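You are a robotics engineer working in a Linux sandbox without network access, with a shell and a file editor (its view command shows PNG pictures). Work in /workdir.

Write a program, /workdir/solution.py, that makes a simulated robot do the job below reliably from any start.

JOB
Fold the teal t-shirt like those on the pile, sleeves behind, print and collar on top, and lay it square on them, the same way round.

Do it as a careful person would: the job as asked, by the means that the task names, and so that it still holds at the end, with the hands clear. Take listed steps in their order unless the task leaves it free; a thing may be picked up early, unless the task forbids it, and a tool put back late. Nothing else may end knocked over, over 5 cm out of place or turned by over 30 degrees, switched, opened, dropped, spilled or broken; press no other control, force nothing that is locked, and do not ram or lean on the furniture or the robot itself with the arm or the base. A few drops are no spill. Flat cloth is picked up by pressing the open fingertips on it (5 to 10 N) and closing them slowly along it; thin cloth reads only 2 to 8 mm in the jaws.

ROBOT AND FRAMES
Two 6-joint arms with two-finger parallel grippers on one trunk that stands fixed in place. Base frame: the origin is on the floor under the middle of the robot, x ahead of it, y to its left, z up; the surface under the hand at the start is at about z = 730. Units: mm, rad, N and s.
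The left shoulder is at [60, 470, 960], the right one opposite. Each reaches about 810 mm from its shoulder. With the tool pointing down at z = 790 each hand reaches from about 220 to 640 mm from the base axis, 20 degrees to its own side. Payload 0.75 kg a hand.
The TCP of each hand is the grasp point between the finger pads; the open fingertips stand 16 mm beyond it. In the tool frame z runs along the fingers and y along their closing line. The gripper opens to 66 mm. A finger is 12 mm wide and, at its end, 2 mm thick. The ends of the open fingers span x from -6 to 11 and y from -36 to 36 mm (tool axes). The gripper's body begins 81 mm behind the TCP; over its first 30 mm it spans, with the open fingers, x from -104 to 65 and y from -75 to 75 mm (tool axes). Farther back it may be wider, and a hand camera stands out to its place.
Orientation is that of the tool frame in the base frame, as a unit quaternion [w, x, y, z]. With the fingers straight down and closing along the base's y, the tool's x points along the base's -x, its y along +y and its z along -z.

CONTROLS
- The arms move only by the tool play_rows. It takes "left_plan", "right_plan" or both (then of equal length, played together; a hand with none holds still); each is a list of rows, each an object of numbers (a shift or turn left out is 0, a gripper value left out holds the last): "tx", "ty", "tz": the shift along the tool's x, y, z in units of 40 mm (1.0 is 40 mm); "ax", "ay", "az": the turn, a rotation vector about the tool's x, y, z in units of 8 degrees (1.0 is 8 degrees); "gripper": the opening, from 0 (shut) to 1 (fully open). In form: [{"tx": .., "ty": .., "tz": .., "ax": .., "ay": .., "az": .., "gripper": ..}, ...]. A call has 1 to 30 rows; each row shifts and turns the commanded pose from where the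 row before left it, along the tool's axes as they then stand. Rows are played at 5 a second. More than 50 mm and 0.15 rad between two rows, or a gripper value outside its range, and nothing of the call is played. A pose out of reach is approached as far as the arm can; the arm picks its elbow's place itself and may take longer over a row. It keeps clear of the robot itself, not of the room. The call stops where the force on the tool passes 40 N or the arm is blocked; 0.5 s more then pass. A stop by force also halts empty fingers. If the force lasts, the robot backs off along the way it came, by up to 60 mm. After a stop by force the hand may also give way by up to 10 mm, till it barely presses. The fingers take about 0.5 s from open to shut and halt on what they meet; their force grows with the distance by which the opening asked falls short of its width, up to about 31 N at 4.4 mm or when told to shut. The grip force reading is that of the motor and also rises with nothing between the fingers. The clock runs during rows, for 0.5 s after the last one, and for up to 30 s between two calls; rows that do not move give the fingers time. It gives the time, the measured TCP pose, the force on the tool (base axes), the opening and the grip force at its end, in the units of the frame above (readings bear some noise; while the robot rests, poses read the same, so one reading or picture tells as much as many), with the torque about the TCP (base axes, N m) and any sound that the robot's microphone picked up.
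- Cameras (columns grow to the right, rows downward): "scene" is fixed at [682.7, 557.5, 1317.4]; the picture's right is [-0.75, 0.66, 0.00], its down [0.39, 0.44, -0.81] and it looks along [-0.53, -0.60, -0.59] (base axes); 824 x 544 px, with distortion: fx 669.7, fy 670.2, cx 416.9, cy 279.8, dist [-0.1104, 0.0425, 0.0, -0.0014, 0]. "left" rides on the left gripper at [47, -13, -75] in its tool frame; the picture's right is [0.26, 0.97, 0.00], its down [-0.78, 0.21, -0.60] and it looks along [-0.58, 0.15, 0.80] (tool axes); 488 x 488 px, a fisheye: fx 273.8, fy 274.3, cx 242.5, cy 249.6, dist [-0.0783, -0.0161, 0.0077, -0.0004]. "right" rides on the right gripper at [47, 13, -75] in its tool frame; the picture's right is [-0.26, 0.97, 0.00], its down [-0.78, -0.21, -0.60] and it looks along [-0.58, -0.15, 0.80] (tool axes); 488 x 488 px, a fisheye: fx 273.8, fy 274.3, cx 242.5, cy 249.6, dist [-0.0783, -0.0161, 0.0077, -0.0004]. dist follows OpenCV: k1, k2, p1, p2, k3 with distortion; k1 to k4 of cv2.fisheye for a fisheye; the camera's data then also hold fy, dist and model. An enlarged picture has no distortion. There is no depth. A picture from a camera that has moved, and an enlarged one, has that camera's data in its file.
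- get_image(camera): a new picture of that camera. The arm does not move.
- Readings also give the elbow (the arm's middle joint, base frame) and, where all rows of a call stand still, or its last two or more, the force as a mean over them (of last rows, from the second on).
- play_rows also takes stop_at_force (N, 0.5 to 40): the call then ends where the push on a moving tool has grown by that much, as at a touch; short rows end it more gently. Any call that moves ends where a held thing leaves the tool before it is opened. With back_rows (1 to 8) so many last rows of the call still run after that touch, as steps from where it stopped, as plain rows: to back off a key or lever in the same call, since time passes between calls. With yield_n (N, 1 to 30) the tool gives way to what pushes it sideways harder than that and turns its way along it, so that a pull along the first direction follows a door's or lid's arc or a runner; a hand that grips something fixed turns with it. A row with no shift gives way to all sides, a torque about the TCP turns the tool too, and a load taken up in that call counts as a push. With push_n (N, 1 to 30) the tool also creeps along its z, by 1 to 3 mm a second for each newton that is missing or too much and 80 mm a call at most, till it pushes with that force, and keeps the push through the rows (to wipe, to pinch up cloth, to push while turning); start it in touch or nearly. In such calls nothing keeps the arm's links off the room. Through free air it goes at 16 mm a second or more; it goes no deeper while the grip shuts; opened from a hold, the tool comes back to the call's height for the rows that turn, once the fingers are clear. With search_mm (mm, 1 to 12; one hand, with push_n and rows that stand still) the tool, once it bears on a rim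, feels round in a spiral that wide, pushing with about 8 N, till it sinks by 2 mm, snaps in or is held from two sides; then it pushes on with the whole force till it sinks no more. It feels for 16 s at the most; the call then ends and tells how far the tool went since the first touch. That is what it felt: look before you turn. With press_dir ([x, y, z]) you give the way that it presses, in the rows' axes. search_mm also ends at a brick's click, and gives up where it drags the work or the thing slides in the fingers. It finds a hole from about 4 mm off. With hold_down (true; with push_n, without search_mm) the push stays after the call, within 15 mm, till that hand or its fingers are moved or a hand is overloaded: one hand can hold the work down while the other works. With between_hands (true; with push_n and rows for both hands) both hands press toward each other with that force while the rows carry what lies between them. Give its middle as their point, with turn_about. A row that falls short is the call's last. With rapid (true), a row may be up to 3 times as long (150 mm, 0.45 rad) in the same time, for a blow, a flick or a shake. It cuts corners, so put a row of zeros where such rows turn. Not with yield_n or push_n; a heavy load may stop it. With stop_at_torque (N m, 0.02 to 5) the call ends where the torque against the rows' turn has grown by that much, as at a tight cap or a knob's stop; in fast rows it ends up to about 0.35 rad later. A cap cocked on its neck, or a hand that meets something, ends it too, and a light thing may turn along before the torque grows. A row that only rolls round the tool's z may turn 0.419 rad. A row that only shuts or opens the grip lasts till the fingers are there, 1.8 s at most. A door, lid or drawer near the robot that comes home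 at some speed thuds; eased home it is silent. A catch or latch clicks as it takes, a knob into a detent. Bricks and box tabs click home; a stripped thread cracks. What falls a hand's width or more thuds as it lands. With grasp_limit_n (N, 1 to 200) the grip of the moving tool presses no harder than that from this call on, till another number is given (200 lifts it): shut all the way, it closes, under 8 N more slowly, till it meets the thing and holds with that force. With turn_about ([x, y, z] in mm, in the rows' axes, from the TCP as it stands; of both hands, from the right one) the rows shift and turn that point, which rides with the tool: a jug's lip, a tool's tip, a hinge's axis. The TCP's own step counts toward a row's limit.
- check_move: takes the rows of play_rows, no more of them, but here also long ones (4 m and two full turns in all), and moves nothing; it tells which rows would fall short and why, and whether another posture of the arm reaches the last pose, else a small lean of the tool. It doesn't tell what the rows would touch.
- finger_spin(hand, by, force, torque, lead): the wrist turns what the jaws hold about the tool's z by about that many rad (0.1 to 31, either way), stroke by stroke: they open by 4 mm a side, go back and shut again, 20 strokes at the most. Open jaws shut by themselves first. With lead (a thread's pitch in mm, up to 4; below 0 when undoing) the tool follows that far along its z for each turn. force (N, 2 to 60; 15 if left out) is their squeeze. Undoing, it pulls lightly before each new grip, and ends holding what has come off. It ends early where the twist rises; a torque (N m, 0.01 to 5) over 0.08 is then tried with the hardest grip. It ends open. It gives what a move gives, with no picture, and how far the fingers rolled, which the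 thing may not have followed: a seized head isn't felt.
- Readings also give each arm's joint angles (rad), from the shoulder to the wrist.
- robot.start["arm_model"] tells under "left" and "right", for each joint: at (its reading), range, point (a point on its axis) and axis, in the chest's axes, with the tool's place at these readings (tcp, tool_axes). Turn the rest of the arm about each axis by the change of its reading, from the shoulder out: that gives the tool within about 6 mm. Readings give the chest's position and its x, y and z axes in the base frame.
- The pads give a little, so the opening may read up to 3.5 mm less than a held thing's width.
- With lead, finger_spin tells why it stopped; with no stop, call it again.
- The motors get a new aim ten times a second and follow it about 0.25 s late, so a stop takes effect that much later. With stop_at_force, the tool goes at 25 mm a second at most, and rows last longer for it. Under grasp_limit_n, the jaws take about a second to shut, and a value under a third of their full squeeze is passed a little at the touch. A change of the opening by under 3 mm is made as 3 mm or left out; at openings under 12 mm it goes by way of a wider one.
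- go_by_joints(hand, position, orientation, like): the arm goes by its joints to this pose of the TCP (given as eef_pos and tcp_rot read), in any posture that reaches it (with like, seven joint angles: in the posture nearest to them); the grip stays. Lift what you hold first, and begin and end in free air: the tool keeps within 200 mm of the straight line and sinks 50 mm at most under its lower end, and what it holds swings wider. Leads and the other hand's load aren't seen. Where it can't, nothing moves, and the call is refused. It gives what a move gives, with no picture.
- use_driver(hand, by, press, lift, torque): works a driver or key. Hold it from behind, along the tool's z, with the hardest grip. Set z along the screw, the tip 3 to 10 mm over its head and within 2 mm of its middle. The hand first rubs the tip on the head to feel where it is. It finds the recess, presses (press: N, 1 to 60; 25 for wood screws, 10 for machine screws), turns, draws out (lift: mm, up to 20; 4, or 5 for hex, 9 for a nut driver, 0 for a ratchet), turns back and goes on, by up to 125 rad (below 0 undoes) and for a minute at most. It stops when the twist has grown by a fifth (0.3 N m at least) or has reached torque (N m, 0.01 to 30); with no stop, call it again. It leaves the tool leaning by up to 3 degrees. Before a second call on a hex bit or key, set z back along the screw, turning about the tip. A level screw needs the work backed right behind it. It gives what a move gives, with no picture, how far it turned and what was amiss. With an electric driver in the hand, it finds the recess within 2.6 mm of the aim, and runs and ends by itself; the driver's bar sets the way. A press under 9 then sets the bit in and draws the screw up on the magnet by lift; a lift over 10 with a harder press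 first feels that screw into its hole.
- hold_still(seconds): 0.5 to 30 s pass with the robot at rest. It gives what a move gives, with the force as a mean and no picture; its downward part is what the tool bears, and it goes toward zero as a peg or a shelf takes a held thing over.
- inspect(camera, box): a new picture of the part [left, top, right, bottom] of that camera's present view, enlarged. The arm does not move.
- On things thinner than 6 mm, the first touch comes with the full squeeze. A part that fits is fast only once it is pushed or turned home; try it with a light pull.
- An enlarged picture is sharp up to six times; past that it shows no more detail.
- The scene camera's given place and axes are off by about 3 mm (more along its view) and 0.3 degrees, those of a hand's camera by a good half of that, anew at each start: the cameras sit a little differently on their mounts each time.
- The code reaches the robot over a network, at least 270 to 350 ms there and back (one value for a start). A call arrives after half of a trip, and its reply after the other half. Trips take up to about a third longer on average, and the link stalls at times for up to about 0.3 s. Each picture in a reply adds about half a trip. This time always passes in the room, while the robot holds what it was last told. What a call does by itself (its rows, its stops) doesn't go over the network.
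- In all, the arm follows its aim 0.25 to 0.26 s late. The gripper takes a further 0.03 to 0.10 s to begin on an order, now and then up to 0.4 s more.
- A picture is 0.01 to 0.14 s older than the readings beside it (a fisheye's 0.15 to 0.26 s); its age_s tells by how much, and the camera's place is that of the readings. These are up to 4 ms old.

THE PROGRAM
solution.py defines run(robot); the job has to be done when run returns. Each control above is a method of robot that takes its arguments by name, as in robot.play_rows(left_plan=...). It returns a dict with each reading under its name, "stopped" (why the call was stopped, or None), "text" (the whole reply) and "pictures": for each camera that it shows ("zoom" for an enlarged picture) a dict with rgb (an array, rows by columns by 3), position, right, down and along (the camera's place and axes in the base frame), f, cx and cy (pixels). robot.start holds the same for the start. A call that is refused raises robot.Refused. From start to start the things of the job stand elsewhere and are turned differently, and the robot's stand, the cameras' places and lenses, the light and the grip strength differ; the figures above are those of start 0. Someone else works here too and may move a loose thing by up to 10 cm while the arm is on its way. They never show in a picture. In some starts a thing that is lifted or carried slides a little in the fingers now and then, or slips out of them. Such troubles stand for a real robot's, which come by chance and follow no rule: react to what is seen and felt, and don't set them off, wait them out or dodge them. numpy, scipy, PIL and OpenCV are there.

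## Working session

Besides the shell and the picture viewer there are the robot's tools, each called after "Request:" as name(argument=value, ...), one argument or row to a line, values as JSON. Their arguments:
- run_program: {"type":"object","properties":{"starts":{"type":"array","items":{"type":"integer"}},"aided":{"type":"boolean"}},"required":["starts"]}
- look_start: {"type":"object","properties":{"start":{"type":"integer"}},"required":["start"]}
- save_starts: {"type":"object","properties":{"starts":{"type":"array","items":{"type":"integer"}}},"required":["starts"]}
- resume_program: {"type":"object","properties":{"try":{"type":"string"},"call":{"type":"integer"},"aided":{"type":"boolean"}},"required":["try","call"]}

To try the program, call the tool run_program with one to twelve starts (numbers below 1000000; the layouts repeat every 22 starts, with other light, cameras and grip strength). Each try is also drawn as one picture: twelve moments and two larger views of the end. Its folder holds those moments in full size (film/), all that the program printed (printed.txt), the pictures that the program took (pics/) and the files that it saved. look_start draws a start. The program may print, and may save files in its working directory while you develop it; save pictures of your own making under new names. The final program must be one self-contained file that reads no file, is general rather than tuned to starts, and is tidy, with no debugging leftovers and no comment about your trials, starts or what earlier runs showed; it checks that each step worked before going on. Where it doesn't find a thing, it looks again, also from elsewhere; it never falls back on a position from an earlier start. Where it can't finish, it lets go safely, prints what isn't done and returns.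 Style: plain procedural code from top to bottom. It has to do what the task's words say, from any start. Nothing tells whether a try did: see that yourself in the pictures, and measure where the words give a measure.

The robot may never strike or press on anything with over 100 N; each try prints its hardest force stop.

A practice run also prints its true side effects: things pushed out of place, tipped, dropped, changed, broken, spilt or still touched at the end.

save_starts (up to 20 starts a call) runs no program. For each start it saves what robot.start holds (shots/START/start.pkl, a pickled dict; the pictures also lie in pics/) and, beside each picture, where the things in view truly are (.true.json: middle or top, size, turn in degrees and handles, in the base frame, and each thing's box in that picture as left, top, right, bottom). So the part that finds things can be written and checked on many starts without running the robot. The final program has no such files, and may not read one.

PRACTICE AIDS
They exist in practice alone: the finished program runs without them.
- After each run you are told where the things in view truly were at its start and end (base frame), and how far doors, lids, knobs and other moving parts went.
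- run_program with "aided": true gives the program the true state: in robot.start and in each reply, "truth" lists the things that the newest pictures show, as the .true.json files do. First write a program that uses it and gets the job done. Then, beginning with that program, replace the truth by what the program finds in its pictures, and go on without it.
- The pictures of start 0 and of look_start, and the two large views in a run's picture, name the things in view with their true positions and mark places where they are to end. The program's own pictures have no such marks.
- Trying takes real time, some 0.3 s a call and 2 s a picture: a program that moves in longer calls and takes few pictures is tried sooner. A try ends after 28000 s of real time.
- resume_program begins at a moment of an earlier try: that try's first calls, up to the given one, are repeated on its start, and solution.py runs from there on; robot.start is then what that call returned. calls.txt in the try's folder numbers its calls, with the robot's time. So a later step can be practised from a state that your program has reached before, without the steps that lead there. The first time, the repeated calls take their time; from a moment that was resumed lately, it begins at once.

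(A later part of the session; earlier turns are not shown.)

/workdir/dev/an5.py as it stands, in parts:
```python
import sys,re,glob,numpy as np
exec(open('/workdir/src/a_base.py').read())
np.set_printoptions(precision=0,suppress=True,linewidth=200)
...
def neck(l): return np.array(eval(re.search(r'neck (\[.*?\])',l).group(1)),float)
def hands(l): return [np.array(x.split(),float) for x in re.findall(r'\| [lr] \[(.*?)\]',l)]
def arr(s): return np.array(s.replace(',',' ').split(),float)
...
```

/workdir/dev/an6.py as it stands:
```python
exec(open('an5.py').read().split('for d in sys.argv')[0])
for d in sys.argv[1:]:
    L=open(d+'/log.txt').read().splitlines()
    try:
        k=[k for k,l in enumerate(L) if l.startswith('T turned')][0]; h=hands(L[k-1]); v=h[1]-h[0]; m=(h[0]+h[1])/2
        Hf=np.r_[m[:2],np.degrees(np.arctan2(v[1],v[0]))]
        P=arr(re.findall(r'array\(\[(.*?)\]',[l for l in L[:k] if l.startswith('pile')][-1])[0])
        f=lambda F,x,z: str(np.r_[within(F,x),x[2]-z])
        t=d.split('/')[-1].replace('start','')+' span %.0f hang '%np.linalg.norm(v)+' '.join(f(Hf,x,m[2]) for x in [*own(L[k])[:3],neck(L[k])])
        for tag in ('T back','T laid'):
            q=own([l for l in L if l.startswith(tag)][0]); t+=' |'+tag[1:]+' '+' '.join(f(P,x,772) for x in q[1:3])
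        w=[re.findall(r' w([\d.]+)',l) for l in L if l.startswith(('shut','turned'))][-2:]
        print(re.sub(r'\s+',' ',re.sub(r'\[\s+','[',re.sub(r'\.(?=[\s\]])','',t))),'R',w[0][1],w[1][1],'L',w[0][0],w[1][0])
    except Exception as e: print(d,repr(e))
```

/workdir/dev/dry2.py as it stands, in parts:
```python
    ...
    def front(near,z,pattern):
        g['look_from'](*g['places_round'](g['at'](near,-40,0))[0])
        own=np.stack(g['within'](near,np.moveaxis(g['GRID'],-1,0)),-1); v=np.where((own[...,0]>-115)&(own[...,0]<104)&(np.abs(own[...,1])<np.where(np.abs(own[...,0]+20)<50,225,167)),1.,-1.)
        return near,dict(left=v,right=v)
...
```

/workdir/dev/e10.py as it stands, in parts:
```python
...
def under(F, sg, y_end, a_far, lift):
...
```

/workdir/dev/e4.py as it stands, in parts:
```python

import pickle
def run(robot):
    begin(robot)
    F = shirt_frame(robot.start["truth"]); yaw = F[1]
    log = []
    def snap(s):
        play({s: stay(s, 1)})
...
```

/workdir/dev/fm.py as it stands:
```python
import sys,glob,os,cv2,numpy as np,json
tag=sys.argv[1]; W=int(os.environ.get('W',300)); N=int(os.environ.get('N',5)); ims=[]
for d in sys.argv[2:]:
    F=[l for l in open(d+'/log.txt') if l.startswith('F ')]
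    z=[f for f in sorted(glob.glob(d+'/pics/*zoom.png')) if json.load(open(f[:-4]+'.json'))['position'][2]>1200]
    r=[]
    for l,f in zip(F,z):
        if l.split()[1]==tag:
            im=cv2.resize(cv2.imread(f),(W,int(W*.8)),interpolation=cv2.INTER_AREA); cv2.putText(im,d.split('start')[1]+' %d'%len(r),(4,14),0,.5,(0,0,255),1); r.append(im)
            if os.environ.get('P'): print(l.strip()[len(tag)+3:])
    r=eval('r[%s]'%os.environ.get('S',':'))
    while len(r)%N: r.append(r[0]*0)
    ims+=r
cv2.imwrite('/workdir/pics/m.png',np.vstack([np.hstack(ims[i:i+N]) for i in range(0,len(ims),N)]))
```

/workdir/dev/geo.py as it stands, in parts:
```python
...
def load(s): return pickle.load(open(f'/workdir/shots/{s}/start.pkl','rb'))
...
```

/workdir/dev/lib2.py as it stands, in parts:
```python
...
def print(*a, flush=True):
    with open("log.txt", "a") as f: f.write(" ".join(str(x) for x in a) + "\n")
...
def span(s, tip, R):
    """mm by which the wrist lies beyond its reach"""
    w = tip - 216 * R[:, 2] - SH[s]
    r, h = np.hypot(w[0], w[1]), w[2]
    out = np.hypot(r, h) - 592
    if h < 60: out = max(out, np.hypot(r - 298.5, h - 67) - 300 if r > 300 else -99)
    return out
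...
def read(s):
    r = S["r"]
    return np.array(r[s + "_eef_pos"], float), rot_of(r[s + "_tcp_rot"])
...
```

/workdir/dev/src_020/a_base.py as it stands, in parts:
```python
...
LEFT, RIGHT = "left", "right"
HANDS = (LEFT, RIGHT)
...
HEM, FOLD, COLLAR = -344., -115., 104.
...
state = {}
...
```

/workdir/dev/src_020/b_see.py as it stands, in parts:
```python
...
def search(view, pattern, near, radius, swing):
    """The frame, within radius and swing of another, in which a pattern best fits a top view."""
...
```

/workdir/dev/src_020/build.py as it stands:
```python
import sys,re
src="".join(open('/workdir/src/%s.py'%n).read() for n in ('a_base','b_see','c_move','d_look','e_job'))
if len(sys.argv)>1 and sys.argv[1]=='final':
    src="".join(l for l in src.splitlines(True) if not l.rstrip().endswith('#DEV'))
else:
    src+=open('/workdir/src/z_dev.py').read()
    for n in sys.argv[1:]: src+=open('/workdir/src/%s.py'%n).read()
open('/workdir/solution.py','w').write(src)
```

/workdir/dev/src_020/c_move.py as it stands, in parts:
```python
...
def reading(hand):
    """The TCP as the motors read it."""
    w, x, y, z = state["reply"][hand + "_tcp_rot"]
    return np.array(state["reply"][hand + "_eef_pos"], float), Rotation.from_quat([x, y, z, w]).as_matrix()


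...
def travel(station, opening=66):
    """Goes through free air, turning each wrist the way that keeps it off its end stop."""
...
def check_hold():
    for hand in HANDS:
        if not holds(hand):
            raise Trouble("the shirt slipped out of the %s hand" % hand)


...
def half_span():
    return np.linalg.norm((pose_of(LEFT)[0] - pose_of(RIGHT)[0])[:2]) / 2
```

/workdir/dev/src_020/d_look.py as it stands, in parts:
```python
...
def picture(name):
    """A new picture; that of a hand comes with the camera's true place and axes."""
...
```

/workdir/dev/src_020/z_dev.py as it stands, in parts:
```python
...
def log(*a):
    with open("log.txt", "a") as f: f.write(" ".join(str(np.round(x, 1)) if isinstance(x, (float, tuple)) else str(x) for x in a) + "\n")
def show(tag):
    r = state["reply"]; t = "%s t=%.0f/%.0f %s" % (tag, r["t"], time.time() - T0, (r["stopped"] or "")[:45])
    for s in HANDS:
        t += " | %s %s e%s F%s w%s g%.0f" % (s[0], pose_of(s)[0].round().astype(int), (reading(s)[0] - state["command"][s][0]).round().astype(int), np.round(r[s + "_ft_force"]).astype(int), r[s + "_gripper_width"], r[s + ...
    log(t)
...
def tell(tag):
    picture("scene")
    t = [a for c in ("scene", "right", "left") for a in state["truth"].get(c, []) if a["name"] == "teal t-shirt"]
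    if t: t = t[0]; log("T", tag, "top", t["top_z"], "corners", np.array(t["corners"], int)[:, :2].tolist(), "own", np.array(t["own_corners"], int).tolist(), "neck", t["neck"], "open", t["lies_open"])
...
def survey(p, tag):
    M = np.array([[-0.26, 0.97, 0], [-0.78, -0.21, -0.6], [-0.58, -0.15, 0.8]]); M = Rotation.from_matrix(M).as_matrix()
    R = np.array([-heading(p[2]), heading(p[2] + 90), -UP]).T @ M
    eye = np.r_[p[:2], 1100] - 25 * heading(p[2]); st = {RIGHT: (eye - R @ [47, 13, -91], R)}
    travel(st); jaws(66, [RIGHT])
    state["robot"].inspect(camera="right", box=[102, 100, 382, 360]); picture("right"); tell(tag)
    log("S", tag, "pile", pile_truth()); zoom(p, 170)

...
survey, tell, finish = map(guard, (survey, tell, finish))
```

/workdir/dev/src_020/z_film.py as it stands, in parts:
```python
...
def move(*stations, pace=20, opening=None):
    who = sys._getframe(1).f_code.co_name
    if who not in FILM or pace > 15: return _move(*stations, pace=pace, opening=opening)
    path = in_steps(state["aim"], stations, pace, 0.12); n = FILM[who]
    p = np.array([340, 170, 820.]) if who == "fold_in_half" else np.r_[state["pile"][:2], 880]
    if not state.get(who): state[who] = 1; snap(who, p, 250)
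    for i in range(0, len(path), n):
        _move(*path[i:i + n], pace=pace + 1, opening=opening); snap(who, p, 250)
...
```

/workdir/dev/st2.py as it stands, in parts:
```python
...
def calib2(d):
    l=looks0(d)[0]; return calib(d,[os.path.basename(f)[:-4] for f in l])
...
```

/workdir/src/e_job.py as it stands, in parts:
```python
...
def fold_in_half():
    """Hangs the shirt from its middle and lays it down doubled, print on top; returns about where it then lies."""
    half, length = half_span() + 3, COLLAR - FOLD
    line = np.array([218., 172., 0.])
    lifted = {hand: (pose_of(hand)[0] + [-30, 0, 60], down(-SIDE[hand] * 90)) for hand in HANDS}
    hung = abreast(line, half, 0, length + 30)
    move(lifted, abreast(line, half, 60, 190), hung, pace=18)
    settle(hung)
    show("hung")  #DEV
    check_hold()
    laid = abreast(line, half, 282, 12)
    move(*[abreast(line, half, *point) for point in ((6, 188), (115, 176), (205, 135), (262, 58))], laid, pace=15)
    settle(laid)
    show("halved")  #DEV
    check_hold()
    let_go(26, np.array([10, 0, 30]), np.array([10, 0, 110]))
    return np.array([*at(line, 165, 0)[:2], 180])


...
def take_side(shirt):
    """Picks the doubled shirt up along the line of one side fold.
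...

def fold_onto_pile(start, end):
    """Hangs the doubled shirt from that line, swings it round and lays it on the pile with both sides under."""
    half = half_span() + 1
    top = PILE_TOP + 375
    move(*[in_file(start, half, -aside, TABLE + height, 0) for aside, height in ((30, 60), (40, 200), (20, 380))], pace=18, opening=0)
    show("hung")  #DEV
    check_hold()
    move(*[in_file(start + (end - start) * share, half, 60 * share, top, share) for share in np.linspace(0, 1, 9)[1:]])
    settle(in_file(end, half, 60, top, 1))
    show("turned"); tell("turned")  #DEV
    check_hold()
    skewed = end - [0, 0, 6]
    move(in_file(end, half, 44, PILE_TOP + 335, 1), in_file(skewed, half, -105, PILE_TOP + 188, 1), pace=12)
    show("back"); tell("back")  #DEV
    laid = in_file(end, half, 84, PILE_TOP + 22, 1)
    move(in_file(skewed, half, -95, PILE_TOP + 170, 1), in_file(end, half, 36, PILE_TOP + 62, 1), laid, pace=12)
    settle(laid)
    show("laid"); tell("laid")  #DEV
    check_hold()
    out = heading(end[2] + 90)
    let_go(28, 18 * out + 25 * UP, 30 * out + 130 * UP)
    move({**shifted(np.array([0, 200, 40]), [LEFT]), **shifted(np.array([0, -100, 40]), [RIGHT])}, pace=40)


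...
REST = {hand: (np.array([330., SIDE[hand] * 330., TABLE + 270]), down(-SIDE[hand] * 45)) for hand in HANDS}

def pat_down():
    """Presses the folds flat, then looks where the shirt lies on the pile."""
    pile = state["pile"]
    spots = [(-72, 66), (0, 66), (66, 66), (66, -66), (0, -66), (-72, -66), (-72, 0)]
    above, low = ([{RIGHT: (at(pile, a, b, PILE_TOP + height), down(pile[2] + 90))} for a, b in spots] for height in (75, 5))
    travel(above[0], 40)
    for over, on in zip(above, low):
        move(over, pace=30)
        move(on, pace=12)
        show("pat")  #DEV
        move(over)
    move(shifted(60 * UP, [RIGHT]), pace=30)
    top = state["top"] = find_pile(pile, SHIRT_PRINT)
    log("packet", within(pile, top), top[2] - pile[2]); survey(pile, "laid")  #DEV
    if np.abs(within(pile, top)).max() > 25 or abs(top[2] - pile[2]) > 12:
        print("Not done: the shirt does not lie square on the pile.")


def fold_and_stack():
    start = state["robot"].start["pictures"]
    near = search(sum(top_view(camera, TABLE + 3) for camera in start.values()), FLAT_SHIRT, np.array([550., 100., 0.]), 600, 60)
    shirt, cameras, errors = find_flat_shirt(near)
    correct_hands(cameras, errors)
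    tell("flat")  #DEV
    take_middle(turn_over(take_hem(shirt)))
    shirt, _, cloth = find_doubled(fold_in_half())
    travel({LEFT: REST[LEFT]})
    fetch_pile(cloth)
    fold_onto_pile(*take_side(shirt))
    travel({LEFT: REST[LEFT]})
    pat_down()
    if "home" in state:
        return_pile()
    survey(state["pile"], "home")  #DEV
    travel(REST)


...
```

```bash
cd /workdir/dev; python3 an5.py ../runs/021_* ; python3 an6.py ../runs/021_*; K=99 N=6 python3 top.py ../runs/021_*; cd ../runs;  for d in 021_start96 021_start91 021_start109 021_start88; do echo == $d; grep -E "^(push|stroke|down|pushed|return|endpile|STOP|SHORT|pile)" $d/log.txt | sed -E 's/\| l [^|]*\|/|/; s/array//g; s/ +/ /g; s/ t=[0-9/]+//; s/w6[0-9.]+ g[0-9]+//' | cut -c1-130 | sed -n '/^return/,$p'; done
```

```text
021_102 flip yaw 172 hemR [-256  165] hemL [-267 -149] neck 99 gripR [-117  136] gripL [-117 -136] | half x 402 yaw 178 hem a [65 96] fold 51.0 | laid [81 29] [30 49] [39 -3] [33 -16]
021_104 flip yaw 169 hemR [-279  164] hemL [-260 -153] neck 97 gripR [-116  140] gripL [-118 -139] | half x 411 yaw 175 hem a [57 111] fold 48.0 | laid [70 35] [95 -7] [34 -4] [6 -12]
021_106 flip yaw 176 hemR [-263  165] hemL [-284 -143] neck 96 gripR [-116  137] gripL [-118 -139] | half x 406 yaw 177 hem a [73 105] fold 49.0 | laid [90 47] [96  2] [69  0] [21 -9]
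021_109 flip yaw 170 hemR [-284  163] hemL [-279 -157] neck 97 gripR [-115  139] gripL [-117 -139] | half x 400 yaw 180 hem a [63 76] fold 52.0 | laid [87 42] [49  6] [27 -8] [20 -18]
021_88 flip yaw 172 hemR [-286  155] hemL [-287 -155] neck 101 gripR [-117  140] gripL [-117 -142] | half x 408 yaw 180 hem a [74 92] fold 43.0 | laid [83 43] [45 18] [12  5] [0 -15]
021_91 flip yaw 171 hemR [-295  165] hemL [-301 -132] neck 109 gripR [-116  139] gripL [-118 -136] | half x 398 yaw 180 hem a [76 76] fold 50.0 | laid [79 45] [59 -11] [35  8] [19 -20]
021_96 flip yaw 174 hemR [-301  145] hemL [-324 -153] neck 99 gripR [-116  137] gripL [-117 -135] | half x 415 yaw 178 hem a [76 112] fold 49.0 | laid [90 33] [109 -14] [57 21] [24 -16]
021_99 flip yaw 169 hemR [-281  161] hemL [-281 -156] neck 96 gripR [-115  136] gripL [-119 -136] | half x 400 yaw 180 hem a [63 68] fold 48.0 | laid [73 39] [31 50] [28  8] [42 -23]
021_102 span 158 hang [91 4 -63] [52 84 -207] [57 -45 -322] [125 -2 -74] | back [38 18 30] [42 -4 1] | laid [30 49 1] [39 -3 1] R 4.5 3.9 L 8.1 6.4
021_104 span 157 hang [83 15 -58] [135 30 -214] [64 -28 -322] [127 -3 -67] | back [92 -41 14] [35 -4 1] | laid [95 -7 1] [34 -4 0] R 7.0 6.4 L 8.0 7.2
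021_106 span 152 hang [107 7 -44] [134 36 -219] [90 -31 -322] [132 -13 -61] | back [96 -11 16] [68 -4 8] | laid [96 2 1] [69 0 3] R 5.5 5.2 L 6.3 5.2
021_109 span 164 hang [95 8 -48] [92 45 -227] [48 -36 -316] [128 -11 -66] | back [54 1 9] [25 -9 8] | laid [49 6 1] [27 -8 3] R 6.8 6.5 L 6.1 4.8
021_88 span 156 hang [98 15 -55] [78 42 -253] [28 -33 -325] [117 4 -81] | back [44 10 5] [13 4 6] | laid [45 18 1] [12 5 1] R 6.6 5.7 L 3.6 3.0
021_91 span 165 hang [87 12 -54] [88 33 -230] [48 -16 -322] [114 -2 -66] | back [61 -13 2] [35 9 6] | laid [59 -11 1] [35 8 3] R 6.3 4.5 L 6.3 4.8
021_96 span 164 hang [106 16 -50] [154 38 -212] [104 -8 -316] [136 -6 -52] | back [104 -37 9] [65 13 8] | laid [109 -14 1] [57 21 0] R 6.8 4.5 L 7.3 6.0
021_99 span 167 hang [90 10 -56] [46 76 -226] [50 -30 -329] [129 -9 -78] | back [32 36 9] [29 2 0] | laid [31 50 1] [28 8 0] R 4.2 3.8 L 3.8 3.2
== 021_start96
return [ 392.1 -161.5 -6.2] [ 510. -349.5 -27.9] 225.3
stroke [-90. 120. 6. 9.6] 140.0 [11, 17, 26, 26, 26, 26]
down | r [382 -34 752] e[ 3 1 12] F[0 0 4] 
pushed | r [ 366 -185 735] e[-3 1 -5] F[10 16 -8] 
pushed | r [ 367 -188 736] e[-5 -2 -4] F[ 1 2 -5] 
pile [ 411.8 -282.4 7.3] [([ 393., -270., 1.]), ([ 406., -274., -1.])]
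return [ 391.9 -279. 2.4] [ 510. -349.5 -27.9] 147.9
stroke [-90. 60. 0. 12.] 133.7 [26, 26, 26, 26, 26, 26]
down | r [ 346 -155 751] e[ 2 2 11] F[ 0 -2 4] 
pushed | r [ 333 -254 739] e[-3 1 -1] F[ 7 12 -9] 
pushed | r [ 335 -257 740] e[-4 -1 0] F[ 4 8 -7] 
pile [ 421.6 -333.6 23.2] [([ 403., -326., 17.]), ([ 417., -322., 15.])]
return [ 401.5 -335.8 18.2] [ 510. -349.5 -27.9] 137.3
stroke [-90. 60. 0. -6.] 125.6 [26, 26, 26, 26, 26, 26]
down | r [ 386 -209 752] e[ 3 2 12] F[1 1 4] 
pushed | r [ 414 -293 738] e[-3 2 -2] F[11 11 -7] 
pushed | r [ 416 -295 738] e[-4 2 -2] F[ 6 8 -6] 
pile [ 433.2 -393.6 15.3] [([ 416., -382., 9.]), ([ 430., -376., 8.])]
return [ 413.1 -393. 10.3] [ 510. -349.5 -27.9] 126.6
endpile [([ 416., -382., 9.]), ([ 430., -376., 8.])]
== 021_start91
return [ 403.8 -155.7 -9. ] [ 495.1 -364.9 -6.5] 228.3
stroke [-90. 90. 0. 18.] 152.7 [5, 14, 23, 26, 26, 26]
SHORT right hand : row 1 (row 1: joint 5 at its end (1 is at the shoulder); short by 4.0 mm and 0.087 rad) | r [ 372 -165 1003] e[
SHORT right hand : row 2 (row 2: joint 5 at its end (1 is at the shoulder); short by 4.0 mm and 0.087 rad) | r [ 372 -163 1001] e[
down | r [379 -24 743] e[-4 -3 3] F[-5 -9 5] 
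pushed | r [ 342 -158 739] e[-5 -2 -1] F[ 7 14 2] 
pushed | r [ 345 -158 740] e[-7 -4 0] F[ -8 -11 5] 
pile [ 412.3 -237.4 16.1] [([ 396., -234., 11.]), ([ 427., -229., 6.])]
return [ 403.4 -238.7 13. ] [ 495.1 -364.9 -6.5] 159.9
stroke [-90. 120. 0. -12.] 78.6 [26, 26, 26, 26, 26, 26]
down | r [ 389 -116 743] e[-7 -3 3] F[-11 -16 5] 
pushed | r [ 436 -259 739] e[-2 2 -1] F[11 12 4] 
pushed | r [ 436 -260 739] e[-4 2 -1] F[ 9 12 3] 
pile [ 425.8 -353.4 3.9] [([ 413., -346., -1.]), ([ 441., -350., -3.])]
return [ 416.8 -352.7 0.8] [ 495.1 -364.9 -6.5] 80.2
stroke [ 0. 80. -6. -6.4] 1.8 [5, 11, 17, 20, 20, 23]
down | r [ 267 -327 744] e[ 0 -2 4] F[-1 0 7] 
pushed | r [ 378 -323 742] e[-4 1 2] F[-9 -4 8] 
pushed | r [ 383 -325 742] e[-4 0 2] F[-9 -4 6] 
pile [ 490.6 -354.8 -0.1] [([ 479., -349., -4.]), ([ 482., -355., -5.])]
return [ 481.7 -353.5 -3.2] [ 495.1 -364.9 -6.5] 18.5
endpile [([ 479., -349., -4.]), ([ 482., -355., -5.])]
== 021_start109
return [ 395.5 -157.7 -6.3] [ 533.4 -350.3 -7.1] 236.8
stroke [-90. 90. 0. 18.] 171.9 [11, 17, 26, 26, 26, 26]
SHORT right hand : row 1 (row 1: joint 5 at its end (1 is at the shoulder); short by 4.0 mm and 0.052 rad) | r [ 367 -170 996] e[-
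SHORT right hand : row 2 (row 2: joint 5 at its end (1 is at the shoulder); short by 6.0 mm and 0.087 rad) | r [ 367 -168 997] e[ 
down | r [368 -31 743] e[ 0 -1 3] F[-4 -7 5] 
pushed | r [ 338 -160 737] e[-1 1 -3] F[ 8 16 2] 
pushed | r [ 339 -162 737] e[-1 0 -3] F[ 8 14 1] 
pile [ 421.2 -238.3 18. ] [([ 406., -238., 18.]), ([ 432., -232., 9.])]
return [ 404. -244. 18.6] [ 533.4 -350.3 -7.1] 173.7
stroke [-90. 90. 0. -9.] 113.2 [26, 26, 26, 26, 26, 26]
down | r [ 385 -119 742] e[1 0 2] F[-1 0 4] 
pushed | r [ 427 -223 736] e[-3 9 -4] F[13 20 -1] 
pushed | r [ 435 -240 736] e[ 1 1 -4] F[13 13 2] 
pile [ 445.6 -337.9 9.8] [([ 431., -334., 10.]), ([ 457., -326., 6.])]
return [ 427.7 -341.1 10.3] [ 533.4 -350.3 -7.1] 110.6
stroke [ 0. 110. -6. -17.6] 4.1 [5, 8, 11, 14, 23, 26]
down | r [ 276 -321 745] e[3 1 5] F[3 3 7] 
pushed | r [ 424 -290 742] e[-3 -1 2] F[-10 -7 6] 
pushed | r [ 428 -289 741] e[-3 0 1] F[-10 -7 6] 
pile [ 553.8 -339.8 -4.3] [([ 541., -334., -5.]), ([ 543., -335., -5.])]
return [ 535.7 -338.5 -3.7] [ 533.4 -350.3 -7.1] 13.4
endpile [([ 541., -334., -5.]), ([ 543., -335., -5.])]
== 021_start88
return [ 387.3 -161.2 1.7] [ 450.2 -316.2 1. ] 167.3
stroke [-90. 160. 6. 6.4] 35.1 [17, 23, 26, 26, 26, 26]
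down | r [368 -41 749] e[ 3 -3 9] F[ -7 -12 4] 
pushed | r [ 384 -227 735] e[-1 -2 -5] F[11 14 -7] 
pushed | r [ 385 -228 736] e[-2 -6 -4] F[-6 -5 -4] 
pile [ 415.5 -319.6 8.5] [([ 418., -310., 9.]), ([ 433., -302., 7.])]
return [ 418.9 -320.7 8.8] [ 450.2 -316.2 1. ] 34.6
stroke [ 0. 30. 0. -7.2] 2.5 [2, 5, 5, 8, 8, 11]
down | r [ 268 -292 750] e[ 7 1 10] F[5 3 7] 
pushed | r [ 325 -275 749] e[-1 -5 9] F[-10 -8 10] 
pushed | r [ 329 -271 749] e[ 1 -5 9] F[-11 -12 11] 
pile [ 451.4 -317.6 0. ] [([ 451., -308., 1.]), ([ 451., -303., 3.])]
return [ 454.7 -319.2 0.3] [ 450.2 -316.2 1. ] 5.5
endpile [([ 451., -308., 1.]), ([ 451., -303., 3.])]
```

View /workdir/pics/m.png

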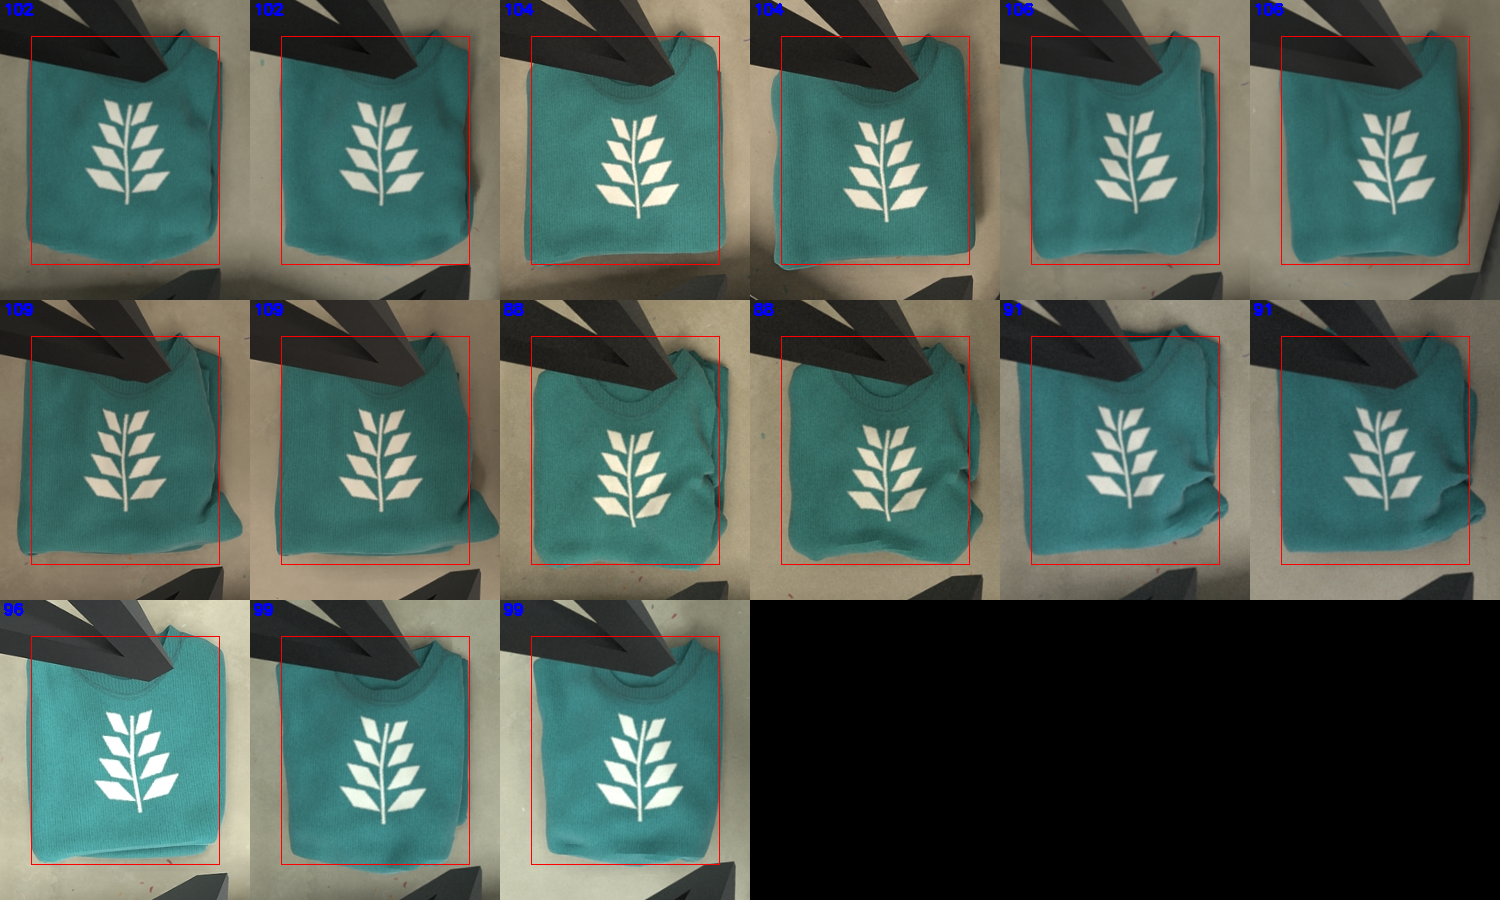

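```bash
cd /workdir/runs; ls 021_start109; grep -n -E "^(flat|pile|front|fold|shut|hung|turned|back|laid|packet)" 021_start109/log.txt | cut -c1-220; sed -n 85,125p 021_start109/calls.txt | cut -c1-150; grep -n "def calib2" -A22 ../dev/st2.py ../dev/stage.py | cut -c1-240
```

```text
calls.txt
film
film.png
log.txt
pics
printed.txt
solution.py
1:flat [607.  135.4   1.9] {'left': array([ 0.1,  7.3,  1.6, -4.2,  0.5, -3.5]), 'right': array([-3.4, -4.8,  3.9,  1.6,  0.3,  1.4])} {'left': 0.65, 'right': 0.63, 'scene': 0.41}
6:shut t=24/83  | l [282 266 732] e[ 4 -5  9] F[-2 -2 19] w8.2 g4 | r [291 -16 733] e[ 2  6 13] F[-3 -4 11] w7.5 g3
7:hung t=30/142  | l [ 234  232 1183] e[0 2 0] F[ -6  10 -14] w3.4 g27 | r [ 184  -49 1182] e[  0   5 -13] F[ 0  1 -7] w3.1 g30
8:laid t=39/232  | l [677 149 748] e[-1 -5  4] F[ 4 -3  4] w3.4 g26 | r [ 629 -122  752] e[1 6 8] F[6 4 5] w3.1 g30
12:front [382.1  65.  169.9]
19:shut t=64/310  | l [522 181 732] e[ 3 -5 12] F[-5  2 11] w3.1 g31 | r [471 -92 732] e[ 3  8 12] F[ 8 10 11] w3.4 g24
20:hung t=72/349  | l [218 314 979] e[ 1  3 -5] F[ 1  0 -8] w3.1 g31 | r [217  31 987] e[  2  -2 -13] F[ 1  4 -2] w3.4 g24
25:front [400.8 172.5 179.5]
27:fold 52.0 cloth to y -14.0
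30:pile [ 527.6 -350.3   -7. ] [array([ 532., -352.,   -7.]), array([ 541., -367.,  -10.])]
33:pile [ 527.4 -350.3   -7.1] [array([ 532., -352.,   -7.]), array([ 541., -367.,  -10.])]
40:pile [ 372.8 -332.8   -7.3] [array([ 377., -334.,   -8.]), array([ 402., -351.,   -8.])]
47:pile [ 395.6 -157.6   -6.2] [array([ 398., -157.,   -7.]), array([ 423., -186.,   -8.])]
50:pile [ 395.5 -157.7   -6.3] [array([ 398., -157.,   -7.]), array([ 423., -186.,   -8.])]
54:front [400.5 172.8 179.8]
56:fold 52.0 cloth to y -102.0
63:shut t=180/620  | l [509  67 733] e[ 7 -3 13] F[ 0  1 10] w6.1 g20 | r [341  71 741] e[ 6  4 14] F[ -4 -14   9] w6.8 g10
64:hung t=186/659  | l [ 511   86 1087] e[  4  -3 -23] F[ 0 -2 -6] w6.1 g19 | r [ 341   93 1088] e[  4   5 -22] F[10 31  9] w6.5 g8
65:turned t=195/724  | l [ 313  -83 1144] e[ 6  5 -1] F[ -7  22 -15] w4.8 g31 | r [ 475 -109 1140] e[ 0  3 -8] F[ -9  -5 -11] w6.5 g9
67:back t=201/755  | l [ 278 -230  959] e[ 3  5 -1] F[-7 24 -2] w4.8 g31 | r [ 438 -276  950] e[  0   4 -10] F[16  9  1] w6.1 g8
69:laid t=208/802  | l [313 -55 787] e[ -2   5 -18] F[ 3 -7 -8] w4.8 g31 | r [481 -86 796] e[-2  3  3] F[-13 -12   3] w6.5 g8
80:pile [ 413.6 -159.7   -6.9] [array([ 398., -157.,   -7.]), array([ 423., -186.,   -8.])]
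81:packet [18.2 -0.1] -0.6
93:pile [ 421.2 -238.3   18. ] [array([ 406., -238.,   18.]), array([ 432., -232.,    9.])]
101:pile [ 445.6 -337.9    9.8] [array([ 431., -334.,   10.]), array([ 457., -326.,    6.])]
109:pile [ 553.8 -339.8   -4.3] [array([ 541., -334.,   -5.]), array([ 543., -335.,   -5.])]
85 150.8 s get_image
86 151.4 s get_image
87 152.1 s get_image
88 155.1 s play_rows
89 156.1 s play_rows
90 156.4 s get_image
91 157.0 s get_image
92 157.5 s get_image
93 158.4 s get_image
94 162.2 s play_rows
95 164.7 s play_rows
96 165.0 s get_image
97 166.7 s play_rows
98 168.3 s play_rows
99 169.4 s play_rows
100 170.4 s play_rows
101 171.5 s play_rows
102 172.5 s play_rows
103 174.0 s play_rows
104 179.8 s play_rows
105 185.7 s play_rows
106 192.6 s play_rows
107 194.1 s play_rows
108 195.3 s play_rows
109 195.6 s get_image
110 201.1 s play_rows
111 201.4 s get_image
112 207.1 s play_rows
113 208.1 s play_rows
114 208.5 s get_image
115 210.3 s play_rows
116 213.0 s play_rows
117 215.0 s play_rows
118 217.9 s play_rows
119 221.5 s play_rows
120 222.6 s play_rows
121 224.6 s play_rows
122 226.3 s play_rows
123 227.7 s play_rows
124 229.8 s play_rows
125 231.4 s play_rows
../dev/st2.py:3:def calib2(d):
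../dev/st2.py-4-    l=looks0(d)[0]; return calib(d,[os.path.basename(f)[:-4] for f in l])
../dev/st2.py-5-def looks0(d):
../dev/st2.py-6-    fs=sorted(glob.glob(d+'/pics/*.png')); nm=[os.path.basename(f)[4:-4] for f in fs]
../dev/st2.py-7-    return [fs[i:i+3] for i in range(3,len(fs)-2) if nm[i:i+3]==['left','right','scene']]
../dev/st2.py-8-if __name__=='__main__':
../dev/st2.py-9-    rows=[]; H=int(os.environ.get('H',250))
../dev/st2.py-10-    for d in sys.argv[1:]:
../dev/st2.py-11-        C=calib2(d); L=looks0(d); r=[]
../dev/st2.py-12-        def fit(im): return cv2.resize(im,None,fx=H/im.shape[0],fy=H/im.shape[0],interpolation=cv2.INTER_AREA)
../dev/st2.py-13-        r.append(fit(geo.ortho(fix(L[-2][0],C),736,700,200,330,-220,1.5)))
../dev/st2.py-14-        r.append(fit(geo.ortho(fix(L[-1][1],C),742,560,200,440,-100,1.2)))
../dev/st2.py-15-        z=sorted(glob.glob(d+'/pics/*zoom.png')); fs=sorted(glob.glob(d+'/pics/*_right.png'))
../dev/st2.py-16-        if z:
../dev/st2.py-17-            f=[f for f in fs if f<z[0]][-1]; c=fix(f,C); x,y=c['position'][:2]
../dev/st2.py-18-            r.append(fit(geo.ortho(c,795,x+200,x-140,y+170,y-130,1))); r.append(fit(cv2.imread(z[0])[...,::-1]))
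../dev/st2.py-19-        im=np.hstack(r).copy(); cv2.putText(im,os.path.basename(d),(5,18),0,0.55,(255,0,0),2); rows.append(im)
../dev/st2.py-20-    w=max(r.shape[1] for r in rows)
../dev/st2.py-21-    geo.save('/workdir/pics/m.png',np.vstack([np.pad(r,((0,0),(0,w-r.shape[1]),(0,0))) for r in rows]))
```

```bash
cd /workdir/src; python3 - <<'E'
s=open('e_job.py').read()
s=s.replace('''def fold_onto_pile(start, end):
    """Hangs the doubled shirt from that line, swings it round and lays it on the pile with both sides under."""
''','''def swing_round(start, end):
    """Hangs the doubled shirt from that line and swings it round over the pile; returns half the hands' span."""
''')
s=s.replace('''    show("turned"); tell("turned")  #DEV
    check_hold()
''','''    show("turned"); tell("turned")  #DEV
    check_hold()
    return half


def fold_onto_pile(end, half):
    """Lays the hanging shirt on the pile to and fro, so that both of its sides come to lie under its front."""
    checkpoint("lay", end, half)  #DEV
''')
s=s.replace('''    fold_onto_pile(*take_side(shirt))
''','''    checkpoint("side", shirt)  #DEV
    start, end = take_side(shirt)
    fold_onto_pile(end, swing_round(start, end))
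''')
s=s.replace('''    pat_down()
    if "home"''','''    pat_down()
    checkpoint("return")  #DEV
    if "home"''')
s=s.replace('''    half, length = half_span() + 3, COLLAR - FOLD
''','''    checkpoint("half")  #DEV
    half, length = half_span() + 3, COLLAR - FOLD
''')
open('e_job.py','w').write(s)
open('z_dev.py','a').write('''
import pickle
def checkpoint(tag, *args):
    keep = {k: v for k, v in state.items() if k not in ("robot", "reply", "truth")}
    pickle.dump((state["reply"]["t"], keep, args), open("cp_%s.pkl" % tag, "wb")); log("CP", tag, state["reply"]["t"])
''')
E
cat > /workdir/dev/mkres.py <<'E'
# mkres.py tag runs... : writes src/z_cp.py with the states to resume from; prints try and call
import sys,re,os,pickle,numpy as np
tag,runs=sys.argv[1],sys.argv[2:]
from st2 import calib2
G={}; exec(open('/workdir/src/a_base.py').read()+open('/workdir/src/c_move.py').read()+open('/workdir/src/e_job.py').read(),G); G['log']=lambda *a:None
arr=lambda s:np.array(s.replace(',',' ').split(),float)
T={}
for d in runs:
    calls=[l.split() for l in open(d+'/calls.txt') if re.match(r'\d+ ',l)]
    f=d+'/cp_%s.pkl'%tag
    if os.path.exists(f): t,keep,args=pickle.load(open(f,'rb'))
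    else:
        L=open(d+'/log.txt').read().splitlines(); k=[i for i,l in enumerate(L) if l.startswith('turned')][0]
        last=lambda p:[l for l in L[:k] if l.startswith(p)][-1]
        pile=arr(re.search(r'\[(.*?)\]',last('pile')).group(1)); fold=-70-float(last('fold').split()[1])
        g=(61,min(fold+16,-99)); end=np.array([*G['at'](pile,np.mean(g)-(fold+104)/2+2,0)[:2],pile[2]+357])
        h=[arr(x) for x in re.findall(r'\| [lr] \[(.*?)\]',last('shut'))]; half=np.linalg.norm((h[0]-h[1])[:2])/2+1
        C=calib2(d); G['state']['error']=err={s:(C[s][1],C[s][0]) for s in C if s!='scene'}
        st=G['in_file'](end,half,60,772+375,1); P=[arr(x) for x in re.findall(r'\| [lr] \[(.*?)\]',L[k])]; E=[arr(x) for x in re.findall(r' e\[(.*?)\]',L[k])]
        aim={s:(p-e,st[s][1]) for s,p,e in zip(('left','right'),P,E)}
        keep=dict(error=err,pile=pile,aim=aim,command={s:G['as_read'](s,a[0],G['eased'](s,*a)) for s,a in aim.items()}); args=(end,half)
        t=float(re.search(r't=(\d+)',L[k]).group(1)); t=min((float(c[1]) for c in calls if c[3]=='play_rows'),key=lambda x:abs(x-t))
    c=min((c for c in calls if c[3]=='play_rows'),key=lambda c:abs(float(c[1])-t)); T[os.path.basename(d)]=(t,keep,args); print(os.path.basename(d),'call',c[0],t)
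open('/workdir/src/z_cp.py','w').write('\nCP = pickle.loads(%r)\n'%pickle.dumps(T))
E
cat > /workdir/src/z_res.py <<'E'

def resume(robot):
    state.clear(); state.update(robot=robot, reply=robot.start)
    name = min(CP, key=lambda k: sum(np.linalg.norm(CP[k][1]["command"][h][0] - reading(h)[0]) for h in HANDS) + 20 * abs(CP[k][0] - robot.start["t"]))
    state.update(CP[name][1]); log("RESUME", name)
    if "scene" not in robot.start["pictures"]: robot.start["pictures"]["scene"] = picture("scene")
    return CP[name][2]
E
cat > /workdir/src/z_lay.py <<'E'

def run(robot):
    end, half = resume(robot); log("pile", state["pile"], [state["pile"]])
    fold_onto_pile(end, half)
    travel({LEFT: REST[LEFT]}); survey(state["pile"], "laid")
E
cd /workdir/dev; python3 mkres.py lay ../runs/021_start{109,91,88} ../runs/019_start{69,74,84}; cd ../src; sed -i 's/FILM = .*/FILM = {"fold_in_half": 3, "fold_onto_pile": 3}/; s/snap(who, p, 250)/snap(who, p, 250 if who == "fold_in_half" else 200)/g; s/np.r_\[state\["pile"\]\[:2\], 880\]/np.r_[state["pile"][:2], 840]/' z_film.py; python3 build.py z_film z_cp z_res z_lay
```

```text
021_start109 call 108 195.3
021_start91 call 123 212.0
021_start88 call 109 189.8
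019_start69 call 120 215.9
019_start74 call 121 213.8
019_start84 call 103 185.6
```

Request:
resume_program(
  try="021_start109",
  call=108,
  aided=true,
)

```text
start 109: the program ran to its end; ended at 251 s after 47 calls; force stops 0; side effects: tee pile was pushed out of place; picture: runs/022_start109/film.png
truly, at the start (base frame, mm): teal t-shirt middle [498.0, 131.0, 732.0], its own corners (two of the hem, then the upper outer ends) [[273.0, -43.0, 732.0], [261.0, 290.0, 732.0], [604.0, 387.0, 733.0], [622.0, -117.0, 733.0]], the middle of its top edge [701.0, 138.0, 732.0], 100% lying open
truly, at the end (base frame, mm): teal t-shirt middle [394.0, -149.0, 786.0], its own corners (two of the hem, then the upper outer ends) [[488.0, -127.0, 773.0], [451.0, -161.0, 773.0], [429.0, -171.0, 776.0], [412.0, -171.0, 794.0]], the middle of its top edge [514.0, -167.0, 772.0], 29% lying open; folded teal t-shirt middle [398.0, -157.0, 761.0], turned -97.0 degrees; folded teal t-shirt middle [423.0, -186.0, 740.0], turned -98.0 degrees
truly, parts that move: top sink counter drawer slides from 0 (shut) to 475 (open) mm: 0 at the start, 0 to 0 on the way, 0 at the end; second sink counter drawer slides from 0 (shut) to 475 (open) mm: 0 at the start, 0 to 0 on the way, 0 at the end
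```

Request:
resume_program(
  try="021_start91",
  call=123,
  aided=true,
)

```text
start 91: the program ran to its end; ended at 261 s after 47 calls; force stops 0; side effects: tee pile was pushed out of place; picture: runs/023_start91/film.png
truly, at the start (base frame, mm): teal t-shirt middle [459.0, 137.0, 732.0], its own corners (two of the hem, then the upper outer ends) [[206.0, 5.0, 732.0], [254.0, 335.0, 732.0], [609.0, 371.0, 733.0], [537.0, -129.0, 733.0]], the middle of its top edge [660.0, 108.0, 732.0], 100% lying open
truly, at the end (base frame, mm): teal t-shirt middle [383.0, -150.0, 784.0], its own corners (two of the hem, then the upper outer ends) [[479.0, -128.0, 773.0], [446.0, -173.0, 773.0], [429.0, -150.0, 776.0], [411.0, -182.0, 790.0]], the middle of its top edge [498.0, -170.0, 773.0], 30% lying open; folded teal t-shirt middle [395.0, -155.0, 761.0], turned -100.0 degrees; folded teal t-shirt middle [421.0, -186.0, 740.0], turned -103.0 degrees
truly, parts that move: second sink counter drawer slides from 0 (shut) to 475 (open) mm: 0 at the start, 0 to 0 on the way, 0 at the end
```

```bash
cd /workdir/dev; N=6 W=290 python3 fm.py fold_onto_pile ../runs/022_start109 ../runs/023_start91
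```

```text
(no output)
```

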